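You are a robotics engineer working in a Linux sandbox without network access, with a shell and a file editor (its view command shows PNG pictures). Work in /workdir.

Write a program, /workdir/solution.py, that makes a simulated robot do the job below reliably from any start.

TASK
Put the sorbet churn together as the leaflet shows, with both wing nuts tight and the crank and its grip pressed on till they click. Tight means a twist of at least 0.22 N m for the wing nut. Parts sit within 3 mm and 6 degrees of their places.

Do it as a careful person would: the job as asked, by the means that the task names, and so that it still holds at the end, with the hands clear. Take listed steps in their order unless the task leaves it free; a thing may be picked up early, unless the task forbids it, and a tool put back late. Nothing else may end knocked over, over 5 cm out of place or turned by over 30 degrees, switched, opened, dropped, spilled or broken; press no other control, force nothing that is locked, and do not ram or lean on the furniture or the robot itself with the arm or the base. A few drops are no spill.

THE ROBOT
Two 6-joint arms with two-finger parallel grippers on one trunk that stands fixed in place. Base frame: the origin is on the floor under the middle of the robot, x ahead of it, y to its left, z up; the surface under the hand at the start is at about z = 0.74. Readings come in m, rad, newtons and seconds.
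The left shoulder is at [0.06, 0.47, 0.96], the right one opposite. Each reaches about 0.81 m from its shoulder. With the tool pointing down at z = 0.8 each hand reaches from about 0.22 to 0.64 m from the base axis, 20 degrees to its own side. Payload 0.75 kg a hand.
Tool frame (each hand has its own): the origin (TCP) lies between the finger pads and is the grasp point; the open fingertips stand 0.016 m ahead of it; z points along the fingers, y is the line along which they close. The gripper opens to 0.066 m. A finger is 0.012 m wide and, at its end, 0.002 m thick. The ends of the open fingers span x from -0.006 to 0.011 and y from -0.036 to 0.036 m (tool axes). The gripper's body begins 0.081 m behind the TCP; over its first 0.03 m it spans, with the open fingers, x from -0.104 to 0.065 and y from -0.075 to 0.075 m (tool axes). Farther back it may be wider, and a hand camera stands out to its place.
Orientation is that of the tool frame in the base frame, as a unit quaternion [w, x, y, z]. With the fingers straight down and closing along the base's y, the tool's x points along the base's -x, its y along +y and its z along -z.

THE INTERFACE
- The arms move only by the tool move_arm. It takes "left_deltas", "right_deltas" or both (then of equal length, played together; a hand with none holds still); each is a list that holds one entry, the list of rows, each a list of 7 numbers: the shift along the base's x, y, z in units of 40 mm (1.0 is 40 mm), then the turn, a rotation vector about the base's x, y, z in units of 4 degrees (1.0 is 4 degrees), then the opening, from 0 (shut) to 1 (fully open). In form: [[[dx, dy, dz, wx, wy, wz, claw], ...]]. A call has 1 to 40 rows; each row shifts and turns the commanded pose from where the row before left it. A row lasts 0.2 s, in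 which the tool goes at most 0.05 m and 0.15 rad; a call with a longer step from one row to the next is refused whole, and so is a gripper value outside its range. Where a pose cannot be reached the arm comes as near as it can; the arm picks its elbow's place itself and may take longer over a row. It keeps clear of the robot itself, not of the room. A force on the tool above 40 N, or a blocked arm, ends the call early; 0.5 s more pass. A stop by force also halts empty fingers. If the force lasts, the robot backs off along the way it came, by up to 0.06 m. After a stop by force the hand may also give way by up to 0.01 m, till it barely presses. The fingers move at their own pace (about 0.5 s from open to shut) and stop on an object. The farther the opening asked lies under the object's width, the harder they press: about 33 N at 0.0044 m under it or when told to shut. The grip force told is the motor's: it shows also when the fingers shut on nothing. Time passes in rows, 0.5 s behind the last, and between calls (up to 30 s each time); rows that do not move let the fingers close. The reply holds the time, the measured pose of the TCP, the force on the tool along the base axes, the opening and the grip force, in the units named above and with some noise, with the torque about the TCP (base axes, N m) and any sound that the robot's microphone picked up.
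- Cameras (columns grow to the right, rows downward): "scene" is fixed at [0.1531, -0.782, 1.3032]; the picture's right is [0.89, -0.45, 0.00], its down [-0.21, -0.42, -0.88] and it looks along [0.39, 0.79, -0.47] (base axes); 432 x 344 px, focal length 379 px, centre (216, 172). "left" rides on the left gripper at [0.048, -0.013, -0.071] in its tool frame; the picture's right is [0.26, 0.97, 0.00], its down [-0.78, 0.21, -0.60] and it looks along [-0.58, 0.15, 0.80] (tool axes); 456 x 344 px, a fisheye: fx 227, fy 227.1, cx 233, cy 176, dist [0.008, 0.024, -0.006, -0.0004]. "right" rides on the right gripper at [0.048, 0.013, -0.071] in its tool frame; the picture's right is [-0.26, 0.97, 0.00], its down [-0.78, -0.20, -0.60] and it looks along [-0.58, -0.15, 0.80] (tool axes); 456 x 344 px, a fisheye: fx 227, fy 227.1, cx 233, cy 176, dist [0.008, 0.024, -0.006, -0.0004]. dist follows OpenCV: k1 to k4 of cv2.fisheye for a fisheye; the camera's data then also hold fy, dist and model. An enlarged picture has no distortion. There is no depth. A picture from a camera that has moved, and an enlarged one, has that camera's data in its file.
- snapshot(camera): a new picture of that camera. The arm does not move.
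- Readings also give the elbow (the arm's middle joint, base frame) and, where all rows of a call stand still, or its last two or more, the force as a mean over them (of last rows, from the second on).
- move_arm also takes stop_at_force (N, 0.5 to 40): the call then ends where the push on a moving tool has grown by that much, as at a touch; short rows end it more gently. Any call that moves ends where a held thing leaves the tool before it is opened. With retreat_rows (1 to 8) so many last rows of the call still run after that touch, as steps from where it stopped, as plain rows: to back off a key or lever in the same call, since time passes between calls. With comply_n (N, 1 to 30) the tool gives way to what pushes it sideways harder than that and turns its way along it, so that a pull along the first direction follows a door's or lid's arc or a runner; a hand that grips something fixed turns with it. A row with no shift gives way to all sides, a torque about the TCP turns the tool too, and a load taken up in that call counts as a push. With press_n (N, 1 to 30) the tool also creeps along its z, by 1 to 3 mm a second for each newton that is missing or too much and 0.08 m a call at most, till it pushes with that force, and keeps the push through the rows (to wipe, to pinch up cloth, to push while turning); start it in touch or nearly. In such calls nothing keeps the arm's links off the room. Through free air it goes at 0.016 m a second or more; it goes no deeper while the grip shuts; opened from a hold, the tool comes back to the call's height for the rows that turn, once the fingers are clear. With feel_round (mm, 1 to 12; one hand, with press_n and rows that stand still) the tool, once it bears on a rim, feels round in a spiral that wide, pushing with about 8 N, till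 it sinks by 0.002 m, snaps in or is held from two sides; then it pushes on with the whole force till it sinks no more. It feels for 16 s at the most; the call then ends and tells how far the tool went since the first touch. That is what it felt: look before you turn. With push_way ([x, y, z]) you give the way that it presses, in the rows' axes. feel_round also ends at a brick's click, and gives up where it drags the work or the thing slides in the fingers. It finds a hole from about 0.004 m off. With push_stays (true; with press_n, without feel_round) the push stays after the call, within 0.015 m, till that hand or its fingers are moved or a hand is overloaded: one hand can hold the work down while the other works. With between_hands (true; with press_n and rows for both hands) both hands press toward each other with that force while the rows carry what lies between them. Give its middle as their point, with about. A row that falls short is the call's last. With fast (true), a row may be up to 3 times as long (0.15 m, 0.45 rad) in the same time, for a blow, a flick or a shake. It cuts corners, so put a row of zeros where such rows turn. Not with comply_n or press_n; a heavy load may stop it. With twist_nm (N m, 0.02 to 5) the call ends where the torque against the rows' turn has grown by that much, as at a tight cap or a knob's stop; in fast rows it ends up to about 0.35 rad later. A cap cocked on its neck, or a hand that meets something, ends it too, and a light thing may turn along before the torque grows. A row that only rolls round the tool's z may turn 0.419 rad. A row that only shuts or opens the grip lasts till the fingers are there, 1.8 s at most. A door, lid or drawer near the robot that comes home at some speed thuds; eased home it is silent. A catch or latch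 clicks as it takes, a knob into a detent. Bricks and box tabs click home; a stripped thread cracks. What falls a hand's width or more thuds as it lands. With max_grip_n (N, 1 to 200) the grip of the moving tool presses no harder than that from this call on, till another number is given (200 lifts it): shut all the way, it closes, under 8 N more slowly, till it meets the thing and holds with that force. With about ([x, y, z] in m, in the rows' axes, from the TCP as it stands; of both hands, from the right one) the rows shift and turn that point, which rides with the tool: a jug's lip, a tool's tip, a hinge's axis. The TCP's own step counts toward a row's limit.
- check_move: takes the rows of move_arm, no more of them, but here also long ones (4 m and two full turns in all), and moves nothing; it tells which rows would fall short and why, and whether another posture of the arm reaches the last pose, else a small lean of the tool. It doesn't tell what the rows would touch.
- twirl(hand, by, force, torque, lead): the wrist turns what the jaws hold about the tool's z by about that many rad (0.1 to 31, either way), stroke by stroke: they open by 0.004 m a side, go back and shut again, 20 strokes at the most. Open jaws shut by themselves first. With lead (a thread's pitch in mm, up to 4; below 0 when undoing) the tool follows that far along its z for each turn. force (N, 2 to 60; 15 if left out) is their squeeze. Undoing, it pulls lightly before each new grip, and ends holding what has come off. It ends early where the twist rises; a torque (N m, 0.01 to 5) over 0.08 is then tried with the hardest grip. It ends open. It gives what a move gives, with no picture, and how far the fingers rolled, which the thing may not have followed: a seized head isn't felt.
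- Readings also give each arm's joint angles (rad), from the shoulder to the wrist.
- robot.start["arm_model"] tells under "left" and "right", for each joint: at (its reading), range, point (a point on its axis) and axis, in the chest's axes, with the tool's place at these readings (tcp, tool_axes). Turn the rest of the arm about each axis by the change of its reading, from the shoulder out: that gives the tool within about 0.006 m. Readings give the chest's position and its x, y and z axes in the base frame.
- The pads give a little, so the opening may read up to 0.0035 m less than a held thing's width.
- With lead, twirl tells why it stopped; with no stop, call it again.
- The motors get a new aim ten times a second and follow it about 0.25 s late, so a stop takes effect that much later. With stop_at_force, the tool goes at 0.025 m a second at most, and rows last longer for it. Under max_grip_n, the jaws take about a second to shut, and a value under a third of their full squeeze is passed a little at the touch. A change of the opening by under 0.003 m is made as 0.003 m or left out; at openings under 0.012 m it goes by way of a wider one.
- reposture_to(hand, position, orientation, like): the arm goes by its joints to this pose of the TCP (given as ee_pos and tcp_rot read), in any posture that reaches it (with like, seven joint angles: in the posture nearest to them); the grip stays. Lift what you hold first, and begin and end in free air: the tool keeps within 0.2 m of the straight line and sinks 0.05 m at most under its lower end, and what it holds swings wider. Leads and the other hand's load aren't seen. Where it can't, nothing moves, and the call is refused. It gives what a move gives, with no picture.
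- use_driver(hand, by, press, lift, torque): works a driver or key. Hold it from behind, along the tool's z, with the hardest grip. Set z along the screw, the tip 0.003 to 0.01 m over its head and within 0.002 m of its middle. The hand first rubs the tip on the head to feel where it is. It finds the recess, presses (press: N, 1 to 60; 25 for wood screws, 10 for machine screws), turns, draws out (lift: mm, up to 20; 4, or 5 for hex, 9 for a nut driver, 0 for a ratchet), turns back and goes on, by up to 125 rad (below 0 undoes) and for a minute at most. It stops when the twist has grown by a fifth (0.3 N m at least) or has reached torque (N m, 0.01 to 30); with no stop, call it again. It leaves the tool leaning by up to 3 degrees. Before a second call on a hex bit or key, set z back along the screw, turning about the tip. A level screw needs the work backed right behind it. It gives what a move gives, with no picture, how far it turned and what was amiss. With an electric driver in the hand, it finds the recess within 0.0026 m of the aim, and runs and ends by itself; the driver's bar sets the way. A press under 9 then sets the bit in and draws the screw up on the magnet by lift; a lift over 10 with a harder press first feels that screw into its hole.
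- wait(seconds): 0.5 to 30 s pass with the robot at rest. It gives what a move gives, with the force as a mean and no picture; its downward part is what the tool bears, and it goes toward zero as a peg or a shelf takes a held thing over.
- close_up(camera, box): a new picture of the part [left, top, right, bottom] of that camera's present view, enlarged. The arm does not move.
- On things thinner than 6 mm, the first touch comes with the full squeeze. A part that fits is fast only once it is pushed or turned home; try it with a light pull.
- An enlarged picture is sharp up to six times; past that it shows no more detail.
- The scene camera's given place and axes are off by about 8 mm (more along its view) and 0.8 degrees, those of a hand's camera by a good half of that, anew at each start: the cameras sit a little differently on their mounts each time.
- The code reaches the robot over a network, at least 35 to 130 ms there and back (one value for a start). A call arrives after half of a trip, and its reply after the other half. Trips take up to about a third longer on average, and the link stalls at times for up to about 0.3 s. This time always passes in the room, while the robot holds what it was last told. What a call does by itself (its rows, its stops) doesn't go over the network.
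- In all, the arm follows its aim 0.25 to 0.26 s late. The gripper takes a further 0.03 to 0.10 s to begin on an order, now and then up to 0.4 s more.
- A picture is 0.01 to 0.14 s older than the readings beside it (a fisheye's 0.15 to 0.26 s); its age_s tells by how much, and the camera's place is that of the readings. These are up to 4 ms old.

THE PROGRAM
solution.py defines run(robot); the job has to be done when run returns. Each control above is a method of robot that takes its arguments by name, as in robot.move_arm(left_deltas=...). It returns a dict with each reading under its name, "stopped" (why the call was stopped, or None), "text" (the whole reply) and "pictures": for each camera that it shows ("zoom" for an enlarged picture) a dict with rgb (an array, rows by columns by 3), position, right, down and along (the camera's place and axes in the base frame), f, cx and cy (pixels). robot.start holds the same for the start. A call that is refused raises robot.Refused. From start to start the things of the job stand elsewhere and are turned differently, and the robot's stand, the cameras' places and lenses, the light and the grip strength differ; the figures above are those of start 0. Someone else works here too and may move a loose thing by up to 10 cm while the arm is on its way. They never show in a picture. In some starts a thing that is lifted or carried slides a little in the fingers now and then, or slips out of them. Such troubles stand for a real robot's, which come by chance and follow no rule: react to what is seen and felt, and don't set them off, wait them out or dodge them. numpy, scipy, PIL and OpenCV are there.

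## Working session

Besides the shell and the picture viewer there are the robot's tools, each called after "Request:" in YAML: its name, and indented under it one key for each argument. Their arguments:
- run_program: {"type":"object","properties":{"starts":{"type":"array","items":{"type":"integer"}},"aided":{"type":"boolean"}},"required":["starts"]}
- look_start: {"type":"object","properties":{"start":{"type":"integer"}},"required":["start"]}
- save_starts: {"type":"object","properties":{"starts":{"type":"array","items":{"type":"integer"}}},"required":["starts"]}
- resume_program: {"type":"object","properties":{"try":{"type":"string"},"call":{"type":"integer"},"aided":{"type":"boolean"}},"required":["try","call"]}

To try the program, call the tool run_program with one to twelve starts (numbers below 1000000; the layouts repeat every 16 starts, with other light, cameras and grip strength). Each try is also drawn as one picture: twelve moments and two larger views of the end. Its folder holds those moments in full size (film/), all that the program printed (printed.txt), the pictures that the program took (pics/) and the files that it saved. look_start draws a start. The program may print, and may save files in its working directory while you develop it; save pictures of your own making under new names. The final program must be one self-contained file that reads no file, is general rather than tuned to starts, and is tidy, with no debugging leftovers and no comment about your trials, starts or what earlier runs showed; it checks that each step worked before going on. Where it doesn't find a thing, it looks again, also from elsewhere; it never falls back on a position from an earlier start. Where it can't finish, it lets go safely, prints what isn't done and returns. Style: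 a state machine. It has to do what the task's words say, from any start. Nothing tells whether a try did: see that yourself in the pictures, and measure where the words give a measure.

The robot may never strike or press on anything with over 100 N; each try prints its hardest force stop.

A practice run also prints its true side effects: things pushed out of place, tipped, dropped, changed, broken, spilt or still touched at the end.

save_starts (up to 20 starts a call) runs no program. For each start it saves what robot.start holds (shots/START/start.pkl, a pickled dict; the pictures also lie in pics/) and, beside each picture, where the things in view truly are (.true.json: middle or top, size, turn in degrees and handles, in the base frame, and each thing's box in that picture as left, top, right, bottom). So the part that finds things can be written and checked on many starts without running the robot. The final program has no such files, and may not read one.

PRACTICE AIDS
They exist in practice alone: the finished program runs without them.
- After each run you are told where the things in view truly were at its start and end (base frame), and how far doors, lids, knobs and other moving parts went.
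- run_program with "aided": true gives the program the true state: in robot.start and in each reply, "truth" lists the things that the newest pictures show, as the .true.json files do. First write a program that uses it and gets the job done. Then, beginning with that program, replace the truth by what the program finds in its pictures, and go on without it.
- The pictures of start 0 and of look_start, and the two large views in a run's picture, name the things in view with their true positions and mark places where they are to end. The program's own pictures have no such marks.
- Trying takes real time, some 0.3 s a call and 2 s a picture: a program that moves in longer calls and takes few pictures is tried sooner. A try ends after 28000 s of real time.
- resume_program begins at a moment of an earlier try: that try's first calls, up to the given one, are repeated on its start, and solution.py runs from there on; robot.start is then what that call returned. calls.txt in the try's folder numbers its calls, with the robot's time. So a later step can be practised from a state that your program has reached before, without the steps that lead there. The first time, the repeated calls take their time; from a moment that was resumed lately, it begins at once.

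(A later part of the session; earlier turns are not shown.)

```bash
cd /workdir && cat build.py && cat src/a_geometry.py src/b_shapes.py
```

```text
import glob,sys
s=''.join(open(f).read() for f in sorted(glob.glob('/workdir/src/*.py')))
open('/workdir/dev/prog.py','w').write(s)
if len(sys.argv)>1:
    open('/workdir/solution.py','w').write(s+('' if sys.argv[1]=='final' else '\n\n'+open('/workdir/dev/'+sys.argv[1]+'.py').read()))
print(s.count('\n'),'lines')
"""Puts the sorbet churn together.

The hand cameras first calibrate the arms on the tub and find the parts. The tub is drawn to where the right hand
can stand upright over both studs. Then each part is picked up, measured in the fingers, lined up by sight, set in
its place and checked. `Job` at the end of the file is the state machine; lengths are metres unless marked mm.
"""
import itertools

import cv2
import numpy as np
from scipy.optimize import least_squares
from scipy.spatial import ConvexHull
from scipy.spatial.transform import Rotation

cv2.setNumThreads(1)
MM, DEG = 1e-3, np.pi / 180
TABLE = .74
UP = np.array([0., 0., 1.])
HANDS = ('right', 'left')


class Trouble(Exception):
    """A step that did not work as it should."""


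# ---------------------------------------------------------------------------------------------------- geometry

def norm(v):
    return np.linalg.norm(v, axis=-1)


def unit(v):
    return v / (norm(v)[..., None] + 1e-12)


def wrap(angle, period=2 * np.pi):
    return (angle + period / 2) % period - period / 2


def both(size):
    return -size, size


def frame(R=np.eye(3), p=(0, 0, 0)):
    R, p = np.asarray(R, float), np.asarray(p, float)
    M = np.zeros(np.broadcast_shapes(R.shape[:-2], p.shape[:-1]) + (4, 4))
    M[..., :3, :3], M[..., :3, 3], M[..., 3, 3] = R, p, 1
    return M


def shift(x=0., y=0., z=0.):
    return frame(p=np.stack(np.broadcast_arrays(x, y, z), -1))


def turn(axis, angle):
    """Frames turned about the x, y or z axis."""
    i, j = {'x': (1, 2), 'y': (2, 0), 'z': (0, 1)}[axis]
    M = np.tile(np.eye(4), np.shape(angle) + (1, 1))
    M[..., i, i] = M[..., j, j] = np.cos(angle)
    M[..., j, i], M[..., i, j] = np.sin(angle), -np.sin(angle)
    return M


def inv(M):
    R = np.swapaxes(M[..., :3, :3], -1, -2)
    return frame(R, -(R @ M[..., :3, 3:])[..., 0])


def move(M, points):
    """The points carried by each of the frames."""
    points = np.asarray(points, float)
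    offset = M[..., :3, 3] if points.ndim == 1 else M[..., None, :3, 3]
    return points @ np.swapaxes(M[..., :3, :3], -1, -2) + offset


def nudged(M, step):
    """M shifted by step[:3] and turned about its own origin by step[3:], both in the outer frame's axes."""
    return frame(Rotation.from_rotvec(step[3:]).as_matrix() @ M[:3, :3], M[:3, 3] + step[:3])


def offset(A, B):
    """The step that nudges A into B."""
    turned = Rotation.from_matrix(B[..., :3, :3] @ np.swapaxes(A[..., :3, :3], -1, -2))
    return np.concatenate([B[..., :3, 3] - A[..., :3, 3], turned.as_rotvec()], -1)


def raised(M, height):
    return shift(z=height) @ M


def heading(v):
    return np.arctan2(v[..., 1], v[..., 0])


def slant(v):
    """The angle between a direction and straight up."""
    return np.arccos(np.clip(unit(v)[..., 2], -1, 1))


# -------------------------------------------------------------------------------------------------- kinematics

SHOULDER = {'left': np.array([.06, .47, .96]), 'right': np.array([.06, -.47, .96])}
SIDE = {'left': -1, 'right': 1}
ELBOW, FOREARM, WRIST = (.05955, .3), .3, .1998
Q_LOW = np.array([-2.9, -1.7, .55, -2.4, .3, -2.95])
Q_HIGH = np.array([2.9, 1.15, 2.95, 2.4, 2.05, 2.95])
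DOWN = turn('y', np.pi)


def links(hand, q):
    """The frames of the upper arm, the forearm and the tool for joint angles q."""
    q, s = np.moveaxis(q, -1, 0), SIDE[hand]
    upper = frame(p=SHOULDER[hand]) @ turn('z', s * q[0]) @ turn('y', q[1])
    fore = upper @ shift(ELBOW[0], 0, ELBOW[1]) @ turn('y', q[2])
    wrist = fore @ shift(z=FOREARM) @ turn('z', s * q[3]) @ turn('y', q[4])
    return upper, fore, wrist @ turn('z', s * q[5]) @ shift(z=WRIST)


def forward(hand, q):
    return links(hand, q)[2]


def inverse(hand, M):
    """Joint angles for tool poses; a pose out of reach gives a stretched elbow, which `within` rejects."""
    w = M[..., :3, 3] - WRIST * M[..., :3, 2] - SHOULDER[hand]
    upper, bend = np.hypot(*ELBOW), np.arctan2(*ELBOW)
    e = np.arccos(np.clip((norm(w) ** 2 - upper ** 2 - FOREARM ** 2) / (2 * upper * FOREARM), -1, 1))
    lift = slant(w) - np.arctan2(FOREARM * np.sin(e), upper + FOREARM * np.cos(e))
    W = turn('y', -lift - e) @ turn('z', -heading(w)) @ M
    s = SIDE[hand]
    return np.stack([s * heading(w), lift - bend, e + bend, s * heading(W[..., 2]), slant(W[..., :3, 2]),
                     s * np.arctan2(W[..., 2, 1], -W[..., 2, 0])], -1)


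def within(q, spare=0.):
    return np.all((q > Q_LOW + spare) & (q < Q_HIGH - spare), -1)


# ------------------------------------------------------------------------------------------------------ shapes

COLOURS = ('blue', 'green', 'red', 'yellow', 'wood', 'pale', 'metal', 'dark')


class Convex:
    """A convex piece: half-spaces, cut by a round wall about the z of its frame if it has a radius."""

    def __init__(self, planes, radius=None, pose=np.eye(4)):
        self.planes, self.radius, self.pose = np.array(planes, float), radius, pose
        self.lines, self.circles = [], []

    def span(self, eye, points, grow):
        """Where the rays from eye to the points enter and leave the piece, as fractions of their length."""
        R, p = self.pose[:3, :3], self.pose[:3, 3]
        o, d = (eye - p) @ R, (points - eye) @ R
        rate = d @ self.planes[:, :3].T
        rate[rate == 0] = 1e-12
        t = (grow - self.planes[:, 3] - o @ self.planes[:, :3].T) / rate
        a, b = np.where(rate < 0, t, -9.).max(1), np.where(rate > 0, t, 9.).min(1)
        if self.radius:
            o, d = o[..., :2], d[:, :2] + 1e-9
            A, B = (d * d).sum(1), (d * o).sum(1)
            disc = B * B - A * ((o * o).sum(-1) - (self.radius + grow) ** 2)
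            root = np.sqrt(np.maximum(disc, 0))
            a, b = np.maximum(a, (-B - root) / A), np.where(disc > 0, np.minimum(b, (root - B) / A), -9.)
        return a, b


def hull(corners, pose=np.eye(4)):
    """The convex piece with these corners (mm)."""
    corners = np.array(corners, float) * MM
    faces = ConvexHull(corners)
    piece = Convex(np.unique(faces.equations.round(7), axis=0), None, pose)
    pairs = {tuple(sorted(np.delete(triangle, k)))
             for i, triangle in enumerate(faces.simplices) for k, j in enumerate(faces.neighbors[i])
             if faces.equations[i, :3] @ faces.equations[j, :3] < .95}
    piece.lines = [(corners[i], corners[j]) for i, j in sorted(pairs)]
    return piece


def box(xs, ys, zs, pose=np.eye(4)):
    return hull(list(itertools.product(xs, ys, zs)), pose)


def rod(radius, bottom, top, x=0., rims=(True, True)):
    """An upright cylinder (mm); rims tells which of its two rims show as edges."""
    piece = Convex([(0, 0, -1, bottom * MM), (0, 0, 1, -top * MM)], radius * MM, shift(x * MM))
    piece.circles = [z * MM for z, shows in zip((bottom, top), rims) if shows]
    return piece


def bore(radius, bottom, top, x=0.):
    """A hole of which only the upper rim shows."""
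    return rod(radius, bottom, top, x, (False, True))


def ring(radius, z, angles):
    return [(radius * np.cos(a * DEG), radius * np.sin(a * DEG), z) for a in angles]


class Shape:
    """Solids, each (colour, body, holes...), with points along their edges."""

    def __init__(self, solids, step=MM):
        self.solids, self.walls, runs = solids, [], []

        def spread(length):
            n = max(2, int(length / step))
            return (np.arange(n) + .5) / n

        for colour, body, *holes in solids:
            for piece in (body, *holes):
                own = [(a + np.outer(.04 + .92 * spread(norm(b - a)), b - a), unit(b - a)) for a, b in piece.lines]
                for z in piece.circles:
                    a = 2 * np.pi * spread(2 * np.pi * piece.radius)
                    own.append((np.c_[piece.radius * np.cos(a), piece.radius * np.sin(a), z + 0 * a],
                                np.c_[-np.sin(a), np.cos(a), 0 * a]))
                for p, d in own:
                    runs.append((move(piece.pose, p), np.broadcast_to(d, p.shape) @ piece.pose[:3, :3].T,
                                 np.full(len(p), COLOURS.index(colour)), np.full(len(p), len(runs))))
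            if body.radius:
                bottom, top = body.planes[0, 3], -body.planes[1, 3]
                self.walls.append((body, bottom + (top - bottom) * spread(top - bottom), COLOURS.index(colour)))
        self.fixed = [np.concatenate(column) for column in zip(*runs)]
        self.points = self.fixed[0]
        self.middle = (self.points.min(0) + self.points.max(0)) / 2
        self.radius = norm(self.points - self.middle).max() + 2 * MM

    def edges(self, eye):
        """Edge points, directions, colours and edge numbers as seen from eye, with the outlines of round walls."""
        runs = [self.fixed]
        for body, z, colour in self.walls:
            o = move(inv(body.pose), eye)
            half = np.arccos(min(1., body.radius / (norm(o[:2]) + 1e-9)))
            for a in heading(o) + np.array(both(half)) if half > .2 else ():
                points = move(body.pose @ turn('z', a), np.c_[body.radius + 0 * z, 0 * z, z])
                runs.append((points, np.tile(body.pose[:3, 2], (len(z), 1)), np.full(len(z), colour),
                             np.full(len(z), self.fixed[3][-1] + len(runs))))
        return [np.concatenate(column) for column in zip(*runs)]

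    def strike(self, eye, points, grow=-.15 * MM):
        """How far along each ray from eye to a point the shape begins (1: it does not), and its colour there."""
        first, colours = np.ones(len(points)), np.full(len(points), -1)
        eye = np.broadcast_to(eye, points.shape)
        d = points - eye
        t = np.clip((d * (self.middle - eye)).sum(1) / (d * d).sum(1), 0, 1)
        near = np.flatnonzero(norm(eye + t[:, None] * d - self.middle) < self.radius + max(grow, 0))
        eye, points = eye[near], points[near]
        for colour, body, *holes in self.solids if len(near) else ():
            a, b = body.span(eye, points, grow)
            a = np.maximum(a, 0)
            for hole in holes:
                into, out = hole.span(eye, points, max(-grow, 0) + 1e-6)
                a = np.where((into <= a) & (out > a), out, a)
            hit = (a < b) & (a < first[near])
            first[near[hit]], colours[near[hit]] = a[hit], COLOURS.index(colour)
        return first, colours

    def hides(self, pose, eye, points, grow=-.15 * MM):
        """Which of the points the shape hides from the eye when it stands at pose."""
        back = inv(pose)
        return self.strike(move(back, eye), move(back, points), grow)[0] < 1

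    def from_above(self, pose, step):
        """The points where upright rays on a grid meet the shape, and its colours there."""
        points = move(pose, self.points)
        low, high = points.min(0) - MM, points.max(0) + MM
        x, y = np.meshgrid(*[np.arange(low[k] + .6 * step, high[k], step) for k in range(2)])
        top, bottom = (np.c_[x.ravel(), y.ravel(), np.full(x.size, z)] for z in (high[2], low[2]))
        t, colours = self.strike(move(inv(pose), top), move(inv(pose), bottom), 0)
        return (top + t[:, None] * (bottom - top))[t < 1], colours[t < 1]


def tub_shape():
    inside = rod(86, 12, 140, rims=(False, False))
    return Shape([('wood', rod(97, 0, 140), bore(86, 12, 140)),
                  ('wood', rod(97.7, 19, 36), inside), ('wood', rod(97.7, 105, 122), inside)]
                 + [('green', box((k * 97.5, k * 125.4), both(13), (100, 170))) for k in both(1)]
                 + [('metal', bore(3.8, 170, 198, k * STUD / MM)) for k in both(1)]
                 + [('wood', box((54, 86), both(3), (12, 121), turn('z', k * np.pi / 2))) for k in range(4)], 2 * MM)


def pack_shape():
    facets = np.linspace(-34.4, 34.4, 5)
    body = hull([p for z in (0, 115) for p in ring(84.4, z, facets) + ring(58.2, z, both(34.4))], shift(-CAP))
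    body.lines = [(a, b) for a, b in body.lines if min(a[0], b[0]) > .05 or a[1] * b[1] > 0]
    hollow = rod(58.2, 0, 115, -CAP / MM, (False, False))
    for z in (0, 115):
        arc = np.array(ring(58.2, z, facets)) * MM
        body.lines += list(zip(arc, arc[1:]))
    return Shape([('blue', body, hollow), ('pale', rod(10.5, 115, 148))])


def nut_shape():
    wing = ((6.8, 3.8), (20.5, 9), (20.5, 22), (6.8, 17.3))
    return Shape([('metal', rod(10, 0, 16.2), bore(4.2, 0, 16.2))]
                 + [('metal', hull([(k * x, y, z) for y in both(2.7) for x, z in wing])) for k in both(1)])


def grip_shape():
    levels = [ring(r, z, np.arange(22.5, 360, 45)) for r, z in ((12.2, 0), (12.2, 28), (14.5, 41), (13.4, 50), (6.8, 55))]
    return Shape([('wood', hull(a + b), rod(4.2, 0, 28, rims=(a is levels[0], False))) for a, b in zip(levels, levels[1:])])


def dasher_shape():
    return Shape([('metal', rod(4.5, 0, 8)), ('metal', rod(6.5, 8, 180)), ('metal', box(both(4.6), both(4.6), (180, 198)))]
                 + [('pale', box((k * 29.2, k * 39.4), both(3), (12.5, 105))) for k in both(1)]
                 + [('pale', box(both(29.2), both(3), (z - 5.5, z + 5.5))) for z in (22, 60, 98)])


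STUD, CAP, PIN = .112, .071, .072
SHAPES = {
    'tub': tub_shape(), 'pack': pack_shape(), 'nut': nut_shape(), 'grip': grip_shape(), 'dasher': dasher_shape(),
    'can': Shape([('metal', rod(45, 0, 128), bore(42.2, 4, 128)), ('metal', bore(9.2, 4, 14), bore(6, 4, 14))]),
    'lid': Shape([('metal', rod(41, 0, 8, rims=(True, False)), rod(7.4, 0, 30, rims=(True, False))),
                  ('metal', rod(47, 8, 12), rod(7.4, 0, 30, rims=(False, False))),
                  ('metal', rod(15, 12, 30), bore(7.4, 0, 30))]),
    'bridge': Shape([('green', box(both(128), both(18), (0, 12)), rod(11, 0, 12),
                      *[rod(4.5, 0, 12, k * STUD / MM) for k in both(1)])]
                    + [('green', box((k * 34.5, k * 77.5), both(3.4), (12, 18))) for k in both(1)]),
    'bush': Shape([('yellow', rod(10, 0, 10, rims=(True, False)), rod(7.3, 0, 22, rims=(True, False))),
                   ('yellow', rod(16, 10, 22), bore(7.3, 0, 22))]),
    'crank': Shape([('red', box(both(13), both(13), (0, 18)), box(both(5.5), both(5.5), (0, 18))),
                    ('red', box((13, 81.5), both(7.3), (0, 9))), ('metal', rod(4, 9, 36, PIN / MM))]),
}


def finger_shape():
    tip, neck, base, root = ([(x, y, z) for x in xs for y in ys] for xs, ys, z in (
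        ((-5.2, 6), (1, 3.2), 17), ((-20, 21), (6.5, 22), -38), ((-28, 33), (8, 25), -53), ((-24, 26), (8, 25), -80)))
    return Shape([('dark', hull(tip + neck)), ('dark', hull(neck + base + root))], 7 * MM)


FINGER, OPEN = finger_shape(), .066


def fingers(tool, gap):
    """The two fingers of a tool as (shape, pose)."""
    return [(FINGER, tool @ np.diag([1., k, 1, 1]) @ shift(y=gap / 2)) for k in both(1)]


# ------------------------------------------------------------------------------------------------------- parts

def lying(shape, down):
    """The pose of a shape that rests, over the origin, on the face of its hull that is nearest to facing down."""
    normals = ConvexHull(shape.points).equations[:, :3]
    normal = normals[(normals @ unit(np.array(down, float))).argmax()]
    pose = frame(Rotation.align_vectors([-UP], [normal])[0].as_matrix())
    points = move(pose, shape.points)
    return shift(*-(points.min(0) + points.max(0))[:2] / 2, -points[:, 2].min()) @ pose


def pinches(point, width, azimuths, leans, reach=6):
    """Grasps as (tool in the part's frame, width) that close level on a point (mm), from above or leaning.

    The point lies `reach` mm ahead of the TCP. At azimuth 0 the fingers close along the part's y.
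    """
    return [(frame(p=np.array(point) * MM) @ turn('z', a * DEG) @ turn('y', -lean * DEG) @ DOWN @ shift(z=-reach * MM),
             width * MM) for a in azimuths for lean in leans]


class Kind:
    """What parts of one sort share: shape, turns about z that leave it alike, ways to rest and grasps."""

    def __init__(self, name, symmetry, usual, other, grasps):
        self.name, self.shape = name, SHAPES[name]
        self.alike = turn('z', np.arange(symmetry) * 2 * np.pi / symmetry)
        self.rests = [lying(self.shape, down) for down in usual + other]
        self.usual = self.rests[:len(usual)]
        self.grasps, self.widths = (np.array(column) for column in zip(*grasps))

    def yaws(self, rest):
        """The turns on the table under which a resting part looks different."""
        period = 360 / len(self.alike) if abs(rest[2, 2]) > .99 else 360
        return np.arange(0, period, min(15, .3 / self.shape.radius) if period > 15 else 15) * DEG


FOOT, HEAD, LEANS = (0, 0, -1), (0, 0, 1), range(-35, 51, 5)
KINDS = {kind.name: kind for kind in (
    Kind('tub', 2, [FOOT], [], pinches((0, 91.5, 130), 11, (0, 180), LEANS, 8)),
    Kind('can', 24, [FOOT], [(1, 0, 0), HEAD], pinches((0, 43.6, 116), 3, (0, 180), LEANS)),
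    Kind('pack', 1, [FOOT], [(1, 0, 0), (-1, 0, 0)], pinches((0, 0, 131), 21, range(0, 360, 15), range(-30, 51, 10))),
    Kind('dasher', 2, [(0, 1, 0)], [], pinches((0, 0, 160), 13, (90,), range(-60, 61, 5), 11)),
    Kind('lid', 24, [FOOT], [HEAD], pinches((0, 0, 22), 30, (0,), LEANS, 9)),
    Kind('bridge', 2, [FOOT], [HEAD, (0, 1, 0)],
         [g for x in (0, -25, -50) for g in pinches((x, 0, 7), 36, (0,), LEANS, 12)]),
    Kind('bush', 24, [FOOT], [HEAD, (1, 0, -.5)], pinches((0, 0, 17), 32, (0,), LEANS, 12)),
    Kind('nut', 2, [FOOT], [(.4, 1, -.1), HEAD], pinches((0, 0, 10), 20, (0,), LEANS, 10)),
    Kind('crank', 1, [FOOT, (0, 1, 0), (0, -1, 0)], [HEAD], pinches((0, 0, 10), 26, (0, 180), LEANS, 10)
         + pinches((PIN / MM, 0, 27), 8, (90, 270), range(-55, 56, 5), 12)),
    Kind('grip', 8, [(1, 0, -.05)], [FOOT], pinches((0, 0, 24), 22.5, (0,), range(-90, 91, 5), 9)))}
```

```bash
cd /workdir && cat src/c_vision.py src/d_arm.py
```

```text
# ---------------------------------------------------------------------------------------------------- pictures

TABLE_TINT = np.array([.88, 1.02, 1.1])


def remap(image, uv):
    return cv2.remap(image, uv.astype(np.float32), None, cv2.INTER_LINEAR, borderMode=cv2.BORDER_REPLICATE)


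def camera_pose(data):
    return frame(Rotation.from_matrix(np.transpose([data['right'], data['down'], data['along']])).as_matrix(), data['position'])


def white_balance(data):
    """The gains that give the table, which fills most of the view ahead, its usual tint."""
    picture = Picture(data, 1)
    picture.pose = camera_pose(data)
    uv = picture.project(np.array(list(itertools.product(np.arange(.36, .7, .01), np.arange(-.42, .42, .01), [TABLE]))))
    colours = remap(picture.rgb, uv[picture.inside(uv)][None])[0].astype(float)
    colours = colours[(colours.max(1) > 70) & (colours.max(1) < 250)]
    tints, tint = colours / colours.mean(1, keepdims=True), TABLE_TINT
    for spread in (.3, .1, .1, .1):
        tint = np.median(np.r_[[tint], tints[norm(tints - tint) < spread]], 0)
    return TABLE_TINT / tint


class Picture:
    """One picture of a hand camera, with the camera's pose and the fingers that stand in its view."""

    def __init__(self, data, gain):
        self.rgb = np.clip(data['rgb'] * gain, 0, 255).astype(np.uint8)
        self.f, self.lens = data['f'], data.get('dist')
        self.centre = np.array([data['cx'], data['cy']]) - .5
        self.size = np.array(self.rgb.shape[1::-1])
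        self.smooth = cv2.GaussianBlur(np.sqrt(self.rgb.astype(np.float32) * 255 + 400), (0, 0), .8)
        h, s, v = np.moveaxis(cv2.cvtColor(cv2.GaussianBlur(self.rgb, (0, 0), .7), cv2.COLOR_RGB2HSV), 2, 0)
        self.colours = np.array([(h > 94) & (h < 116) & (s > 100) & (v > 40), (h > 50) & (h < 90) & (s > 75) & (v > 20),
                                 ((h < 6) | (h > 170)) & (s > 90) & (v > 40), (h > 19) & (h < 40) & (s > 40) & (v > 50),
                                 (h > 5) & (h < 21) & (s > 60) & (v > 25), (s < 50) & (v > 130), s < 90, v < 85])
        self.pose, self.fingers = np.eye(4), []

    @property
    def eye(self):
        return self.pose[:3, 3]

    def project(self, points):
        c = (points - self.eye) @ self.pose[:3, :3]
        if self.lens is None:
            return self.centre + self.f * c[..., :2] / np.maximum(c[..., 2:], 1e-4)
        angle = slant(c)
        angle = angle * np.polyval(np.r_[self.lens[::-1], 1], np.minimum(angle ** 2, 3))
        return self.centre + self.f * unit(c[..., :2]) * angle[..., None]

    def inside(self, uv, margin=3):
        shown = np.all((uv > margin) & (uv < self.size - 1 - margin), -1)
        return shown if self.lens is None else shown & (norm(uv - self.centre) < 1.03 * self.f)

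    def shows(self, points, others=()):
        """Which points lie in the picture, hidden neither by the fingers nor by other things."""
        shown = self.inside(self.project(points))
        for things, grow in ((self.fingers, 1.2 * MM), (others, .3 * MM)):
            for shape, pose in things:
                shown[shown] = ~shape.hides(pose, self.eye, points[shown], grow)
        return shown

    def outline(self, shape, pose, others=(), most=500):
        """The shape's visible edge points: places, pixels, normals in the picture, colours and edge numbers."""
        eye = move(inv(pose), self.eye)
        own, direction, colour, edge = shape.edges(eye)
        points = move(pose, own)
        uv = self.project(points)
        along = (self.project(points + 1e-4 * direction @ pose[:3, :3].T) - uv) * 1e4
        k = np.flatnonzero(self.inside(uv) & (norm(along) * norm(points - self.eye) > .2 * self.f))
        cell = (uv[k] // 4).astype(int)
        k = np.sort(k[np.unique((edge[k] * 1000 + cell[:, 0]) * 1000 + cell[:, 1], return_index=True)[1]])
        k = k[shape.strike(eye, own[k])[0] == 1]
        k = k[::1 + len(k) // most]
        k = k[self.shows(points[k], others)]
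        return points[k], uv[k], unit(along[k])[:, ::-1] * (1, -1), colour[k], edge[k]

    def peaks(self, uv, normal, colour, reach):
        """Offsets and strengths of the picture's best edges along each normal, next to the right colour."""
        steps = np.arange(-reach - 3, reach + 4)
        line = uv[:, None] + steps[:, None] * normal[:, None]
        sides = [remap(self.smooth, line + k * normal[:, None, ::-1] * (1, -1)) for k in (-1.5, 0, 1.5)]
        mean = sum(sides) / 3
        rise = norm(mean[:, 3:-1] - mean[:, 1:-3]) / 2
        before, here, after = rise[:, :-2], rise[:, 1:-1], rise[:, 2:]
        across = norm(sides[2] - sides[0])[:, 3:-3] / 3
        clean = np.maximum(here - 1.5 * across - .7, 0) * ((here > before) & (here >= after))
        at = np.clip(line.round().astype(int), 0, self.size - 1)
        match = self.colours[colour[:, None], at[..., 1], at[..., 0]]
        strength = clean / (clean + 5) * (.1 + .9 * (match[:, :-6] | match[:, 3:-3] | match[:, 6:]))
        where = steps[3:-3] + np.clip(.5 * (before - after) / np.minimum(before - 2 * here + after, -1e-6), -1, 1)
        best = np.argsort(-strength, 1)[:, :6]
        return np.take_along_axis(where, best, 1), np.take_along_axis(strength, best, 1)


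def doubt(pose, spread, about=None):
    """The covariance of a pose that may be off by spread (three mm, three degrees) in the axes of a frame."""
    about = frame(p=pose[:3, 3]) if about is None else about
    A = np.kron(np.eye(2), about[:3, :3])
    A[:3, 3:] = np.cross(about[:3, :3].T, pose[:3, 3] - about[:3, 3]).T
    A *= np.multiply(spread, [MM] * 3 + [DEG] * 3)
    return A @ A.T


class Fit:
    """A shape's pose drawn onto the edges of pictures, from a guess with a covariance and from coarse to fine."""

    def __init__(self, shape, guess, covariance, pictures, others=(), coarse=3 * MM, fine=.25 * MM):
        self.pose, self.quality, self.count, self.information = guess, 0., 0, np.zeros((6, 6))
        prior = np.linalg.inv(covariance)
        for blur in np.geomspace(coarse, fine, 2 + int(np.log2(coarse / fine))):
            rows = [row for picture in pictures for row in self.rows(picture, shape, others, blur)]
            if not rows:
                self.quality = 0.
                break
            J, where, strength, sigma, noise = (np.concatenate(column) for column in zip(*rows))
            step, back = np.zeros(6), prior @ offset(self.pose, guess)
            for _ in range(5):
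                near = strength * np.exp(-.5 * ((where - (J @ step)[:, None]) / sigma[:, None]) ** 2)
                total = near.sum(1) + 1e-12
                trust = total / (total + .3)
                weighted = J.T * trust / noise
                self.information = weighted @ J
                step = np.linalg.solve(self.information + prior, weighted @ ((near * where).sum(1) / total) + back)
            self.pose, self.quality, self.count = nudged(self.pose, step), trust.mean(), len(trust)
        self.covariance = np.linalg.inv(self.information + prior)

    def rows(self, picture, shape, others, blur):
        points, uv, normal, colour, edge = picture.outline(shape, self.pose, others)
        if len(points) < 8:
            return []
        scale = picture.f / norm(points - picture.eye)
        sigma = np.clip(blur * scale, .9, 30)
        slope = np.array([((picture.project(points + 1e-5 * e) - uv) * normal).sum(1) * 1e5 for e in np.eye(3)]).T
        noise = sigma ** 2 + np.minimum(np.bincount(edge)[edge], 30) * ((.12 * MM * scale) ** 2 + .02)
        return [(np.c_[slope, np.cross(points - self.pose[:3, 3], slope)],
                 *picture.peaks(uv, normal, colour, int(2.5 * np.median(sigma)) + 2), sigma, noise)]


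# ------------------------------------------------------------------------------------------------------ search

class Chart:
    """Pictures laid out as top views of a piece of the table at any height, to slide templates over."""
    STEP, LEVEL, COARSE = 2 * MM, 6 * MM, 4

    def __init__(self, pictures, low, high):
        self.pictures, self.layers, self.looks = pictures, {}, {}
        self.low = np.array(low, float)
        self.cells = np.ceil((high - self.low) / self.STEP / self.COARSE).astype(int) * self.COARSE
        axes = [self.low[k] + self.STEP * (np.arange(0, self.cells[k], self.COARSE) + (self.COARSE - 1) / 2) for k in range(2)]
        self.grid = np.stack(np.meshgrid(*axes, [TABLE], indexing='ij'), -1).reshape(len(axes[0]), -1, 3)

    def views(self, level):
        """Each picture with the pixels of the cells at a level, and how much it counts there."""
        points = self.grid + UP * level * self.LEVEL
        if level not in self.looks:
            self.looks[level] = [p.shows(points.reshape(-1, 3)).reshape(points.shape[:2]) for p in self.pictures]
        for picture, shown in zip(self.pictures, self.looks[level]):
            if shown.any():
                steep = np.maximum(unit(picture.eye - points)[..., 2], 0) ** 2
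                weight = cv2.erode(np.float32(shown * steep), np.ones((2, 2)))
                yield picture, *(cv2.resize(np.float32(a), self.cells[::-1]) for a in (picture.project(points), weight))

    def layer(self, level, channel):
        """The pictures' mean at a level: of a colour, or of the edges (channels -1, -2: their doubled angle)."""
        if (level, channel) not in self.layers:
            channels = (channel,) if channel >= 0 else (-1, -2)
            total, weights = np.zeros((len(channels), *self.cells), np.float32), np.full(self.cells, .05, np.float32)
            for picture, uv, weight in self.views(level):
                if channel >= 0:
                    total += weight * remap(np.float32(picture.colours[channel]), uv)
                else:
                    view = cv2.GaussianBlur(remap(picture.smooth, uv), (0, 0), .6)
                    gx, gy = (cv2.Sobel(view, -1, k, 1 - k) / 8 for k in range(2))
                    xx, yy, xy = (cv2.transform(a * b, np.ones((1, 3))) for a, b in ((gx, gx), (gy, gy), (gx, gy)))
                    total += np.array([xx - yy, 2 * xy]) * weight / (xx + yy + 40)
                weights += weight
            for c, values in zip(channels, total / weights):
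                self.layers[level, c] = values
        return self.layers[level, channel]

    def template(self, shape, rest):
        """Points of a resting shape that show from above: level edges with their normals, and colours."""
        eye = move(inv(rest), UP * 9)
        own, direction, _, _ = shape.edges(eye)
        points, direction = move(rest, own), direction @ rest[:3, :3].T
        k = np.flatnonzero((shape.strike(eye, own)[0] == 1) & (abs(direction[:, 2]) < .5))
        k = k[np.argsort(-points[k, 2].round(3), kind='stable')]
        angle = heading(direction) + np.pi / 2
        cells = np.c_[points[k, :2] // (1.2 * self.STEP), np.round(2 * angle[k] / np.pi) % 2]
        k = np.sort(k[np.unique(cells, axis=0, return_index=True)[1]])
        k = k[::1 + len(k) // 90]
        tops, colours = shape.from_above(rest, shape.radius / 14)
        bright = np.flatnonzero(colours < COLOURS.index('metal'))
        bright = bright[::1 + len(bright) // 40]
        return points[k], angle[k], tops[bright], colours[bright]

    def match(self, cells, yaw, edges, normals, tops, colours):
        """How well a template, turned by yaw, fits at each of the cells (flat indices)."""
        def under(points):
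            steps = (move(turn('z', yaw), points) / (self.STEP, self.STEP, self.LEVEL)).round().astype(int)
            return [(level, cells + (i * self.cells[1] + j)) for i, j, level in steps]

        score = sum(np.float32(w) * self.layer(level, channel).take(at, mode='clip')
                    for (level, at), a in zip(under(edges), 2 * (normals + yaw))
                    for channel, w in ((-1, np.cos(a)), (-2, np.sin(a)))) / len(edges)
        if len(tops):
            shares = (self.layer(level, c).take(at, mode='clip') for (level, at), c in zip(under(tops), colours))
            score = (score + .2) * (.2 + .8 * sum(shares) / len(tops))
        return score

    def places(self):
        return self.low + self.STEP * np.moveaxis(np.indices(self.cells), 0, -1)

    def find(self, shape, rest, yaws, count, allowed=True):
        """The best places of a resting shape, as (score, pose)."""
        template = self.template(shape, rest)
        sparse = [column[::1 + len(column) // n] for column, n in zip(template, (14, 14, 8, 8))]
        lattice = np.flatnonzero((np.indices(self.cells) % 2 == 0).all(0) & allowed)
        around = (np.arange(-1, 2)[:, None] * self.cells[1] + np.arange(-1, 2)).ravel()
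        best, turned, found = np.full(self.cells, -9, np.float32), np.zeros(self.cells, np.float32), []
        for yaw in yaws if len(lattice) else ():
            likely = lattice[np.argsort(-self.match(lattice, yaw, *sparse))[:600]]
            cells = np.unique(likely[:, None] + around).clip(0, best.size - 1)
            score = self.match(cells, yaw, *template)
            better = score > best.flat[cells]
            best.flat[cells[better]], turned.flat[cells[better]] = score[better], yaw
        while len(found) < count and best.max() > 0:
            cell = np.unravel_index(best.argmax(), best.shape)
            found.append((best[cell], shift(*self.low + self.STEP * np.array(cell), TABLE) @ turn('z', turned[cell]) @ rest))
            cv2.circle(best, (int(cell[1]), int(cell[0])), int(min(.6 * shape.radius, .025) / self.STEP), -9, -1)
        return found

    def bare(self):
        """The cells where the pictures show the table itself."""
        votes = np.zeros(self.cells, np.float32)
        for picture, uv, weight in self.views(0):
            colour = cv2.blur(remap(picture.rgb, uv), (3, 3)).astype(np.float32)
            bright = colour.mean(2) + 1
            tint = colour / bright[..., None] - TABLE_TINT
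            like = (norm(tint) < .11) & (tint[..., 1] - tint[..., 0] > -.065) & (bright > 60)
            votes += weight * np.where(like, 1, -.25)
        return cv2.medianBlur(np.uint8(votes > .05), 7) > 0


# ------------------------------------------------------------------------------------------------- calibration

class Calibration:
    """How an arm's joints and its camera's mount differ from what the robot tells."""
    SPREAD = np.r_[np.array([1, 1, 1.2, 2.5, 2.5, 2.5]) * DEG, [3 * MM] * 3, [.5 * DEG] * 3]

    def __init__(self, hand, told_mount):
        self.hand, self.told_mount = hand, told_mount
        self.set(np.zeros(12))

    def set(self, errors):
        self.errors, self.mount = errors, nudged(self.told_mount, errors[6:])

    def true(self, read):
        """The true pose of the tool for a pose that is read."""
        return forward(self.hand, inverse(self.hand, read) + self.errors[:6])


def calibrate(sightings, tub):
    """Sets the arms' errors from each one's views of the tub: (read pose, tub in the camera's frame, whitening)."""
    stacked = {arm: [np.array(column) for column in zip(*views)] for arm, views in sightings.items() if views}

    def apply(x):
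        for k, arm in enumerate(stacked):
            arm.set(x[3 + 12 * k:15 + 12 * k] * Calibration.SPREAD)
        return nudged(tub, np.array([x[0], x[1], 0, 0, 0, 10 * x[2]]) * MM)

    def misfit(x):
        pose = apply(x)
        return np.concatenate([(whiten @ offset(seen, inv(arm.true(read) @ arm.mount) @ pose)[..., None]).ravel()
                               for arm, (read, seen, whiten) in stacked.items()] + [x[3:]])

    start = np.concatenate([np.zeros(3)] + [arm.errors / Calibration.SPREAD for arm in stacked])
    return apply(least_squares(misfit, start, loss='soft_l1', f_scale=2, max_nfev=12).x)


# -------------------------------------------------------------------------------------------------------- arms

class Arm:
    """One arm with its gripper and camera. Its poses are true ones: the calibration is applied to all readings."""

    def __init__(self, robot, hand):
        self.robot, self.hand, self.claw, self.at_rest = robot, hand, 1., False
        self.note(robot.start)
        self.aim, self.load = self.read, None
        self.first_picture = robot.start['pictures'][hand]
        self.calibration = Calibration(hand, inv(self.read) @ camera_pose(self.first_picture))
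        self.gain = white_balance(self.first_picture)

    def note(self, reply):
        self.read = frame(Rotation.from_quat(np.roll(reply[self.hand + '_tcp_rot'], -1)).as_matrix(),
                          reply[self.hand + '_ee_pos'])
        self.gap = reply[self.hand + '_finger_gap']
        return reply

    @property
    def q(self):
        return inverse(self.hand, self.read) + self.calibration.errors[:6]

    @property
    def tool(self):
        return self.calibration.true(self.read)

    def reading(self, q):
        """What the tool's pose reads at true joint angles."""
        return forward(self.hand, q - self.calibration.errors[:6])

    def play(self, aims, **options):
        """Commands one aim after the other, a row each; returns the last reply."""
        steps = offset(np.concatenate([[self.aim], aims[:-1]]), aims) / ([.04] * 3 + [4 * DEG] * 3)
        rows = np.c_[steps, np.full(len(steps), self.claw)].round(5).tolist()
        self.aim, self.at_rest = aims[-1], False
        for k in range(0, len(rows), 40):
            try:
                reply = self.note(self.robot.move_arm(**{self.hand + '_deltas': [rows[k:k + 40]]}, **options))
            except self.robot.Refused as refusal:
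                self.aim = self.read
                raise Trouble(f'a move was refused: {refusal}')
            if reply['stopped']:
                self.aim = self.read
                if not options:
                    raise Trouble(f'the {self.hand} arm stopped: {reply["stopped"]}')
                break
        return reply

    def follow(self, path, speed, lag=None, **options):
        """Runs smoothly along joint angles that lie close together, at up to `speed` m a second.

        The aim starts as far from the path as it is now, and ends `lag` from it (by default just as far).
        """
        poses = self.reading(path)
        steps = offset(poses[:-1], poses[1:])
        length = np.r_[0, np.cumsum(np.maximum(norm(steps[:, :3]), .3 * norm(steps[:, 3:])) + 1e-9)]
        rows = int(length[-1] / (.2 * speed)) + 1
        pace = np.minimum(1, np.minimum(np.arange(1, rows + 3), np.arange(rows + 2, 0, -1)) / 3) if rows > 2 else np.ones(rows)
        done = np.cumsum(pace) / pace.sum()
        poses = self.reading(np.transpose([np.interp(done * length[-1], length, column) for column in path.T]))
        now = offset(self.reading(path[0]), self.aim)
        lags = now + np.outer(done, (now if lag is None else lag) - now)
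        return self.play(np.array([nudged(pose, step) for pose, step in zip(poses, lags)]), **options)

    def line(self, pose, speed=.08, **options):
        """Shifts the aim by the straight way from where the tool is to pose."""
        start = self.tool
        way = offset(start, pose)
        path = inverse(self.hand, np.array([nudged(start, k * way) for k in np.linspace(0, 1, 12)]))
        if not within(path[-1], -.12):
            raise Trouble(f'the {self.hand} arm does not reach')
        return self.follow(path, speed, **options)

    def miss(self, pose, point=(0, 0, 0)):
        """The step from the tool's pose to `pose`, told at a point of the tool."""
        return offset(self.tool @ shift(*point), pose @ shift(*point))

    def glide(self, pose, heights, point=(0, 0, 0), close=.5 * MM, tries=4):
        """Comes down onto a pose by way of some heights over it, so that the joints' friction does not turn round."""
        for height in heights:
            self.line(raised(pose, height))
        for _ in range(tries):
            miss = self.miss(pose, point)
            if norm(miss[:2]) < close and abs(miss[2]) < 2 * close and norm(miss[3:]) < 12 * close:
                break
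            self.line(pose)

    def grip(self, gap):
        self.claw = min(gap / OPEN, 1.)
        self.play(np.array([self.aim]))

    def look(self, points=None):
        """A picture of the whole view, or enlarged round the points."""
        if not self.at_rest:
            self.note(self.robot.wait(seconds=.5))
            self.at_rest = True
        if points is None:
            return self.posed(self.robot.snapshot(camera=self.hand)['pictures'][self.hand])
        view = self.posed(self.first_picture)
        uv = view.project(points)
        uv = uv[view.shows(points)]
        if not len(uv) or np.ptp(uv, axis=0).max() > 210:
            return self.look()
        half = max(38, np.ptp(uv, axis=0).max() * .55 + 8)
        middle = np.clip((uv.min(0) + uv.max(0)) / 2, half, view.size - half)
        corners = [int(v) for v in np.r_[middle - half, middle + half]]
        return self.posed(self.robot.close_up(camera=self.hand, box=corners)['pictures']['zoom'])

    def posed(self, data):
        return self.repose(Picture(data, self.gain), self.read, self.gap)

    def repose(self, picture, read, gap):
        tool = self.calibration.true(read)
        picture.pose, picture.fingers, picture.taken = tool @ self.calibration.mount, fingers(tool, gap), (read, gap)
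        return picture
```

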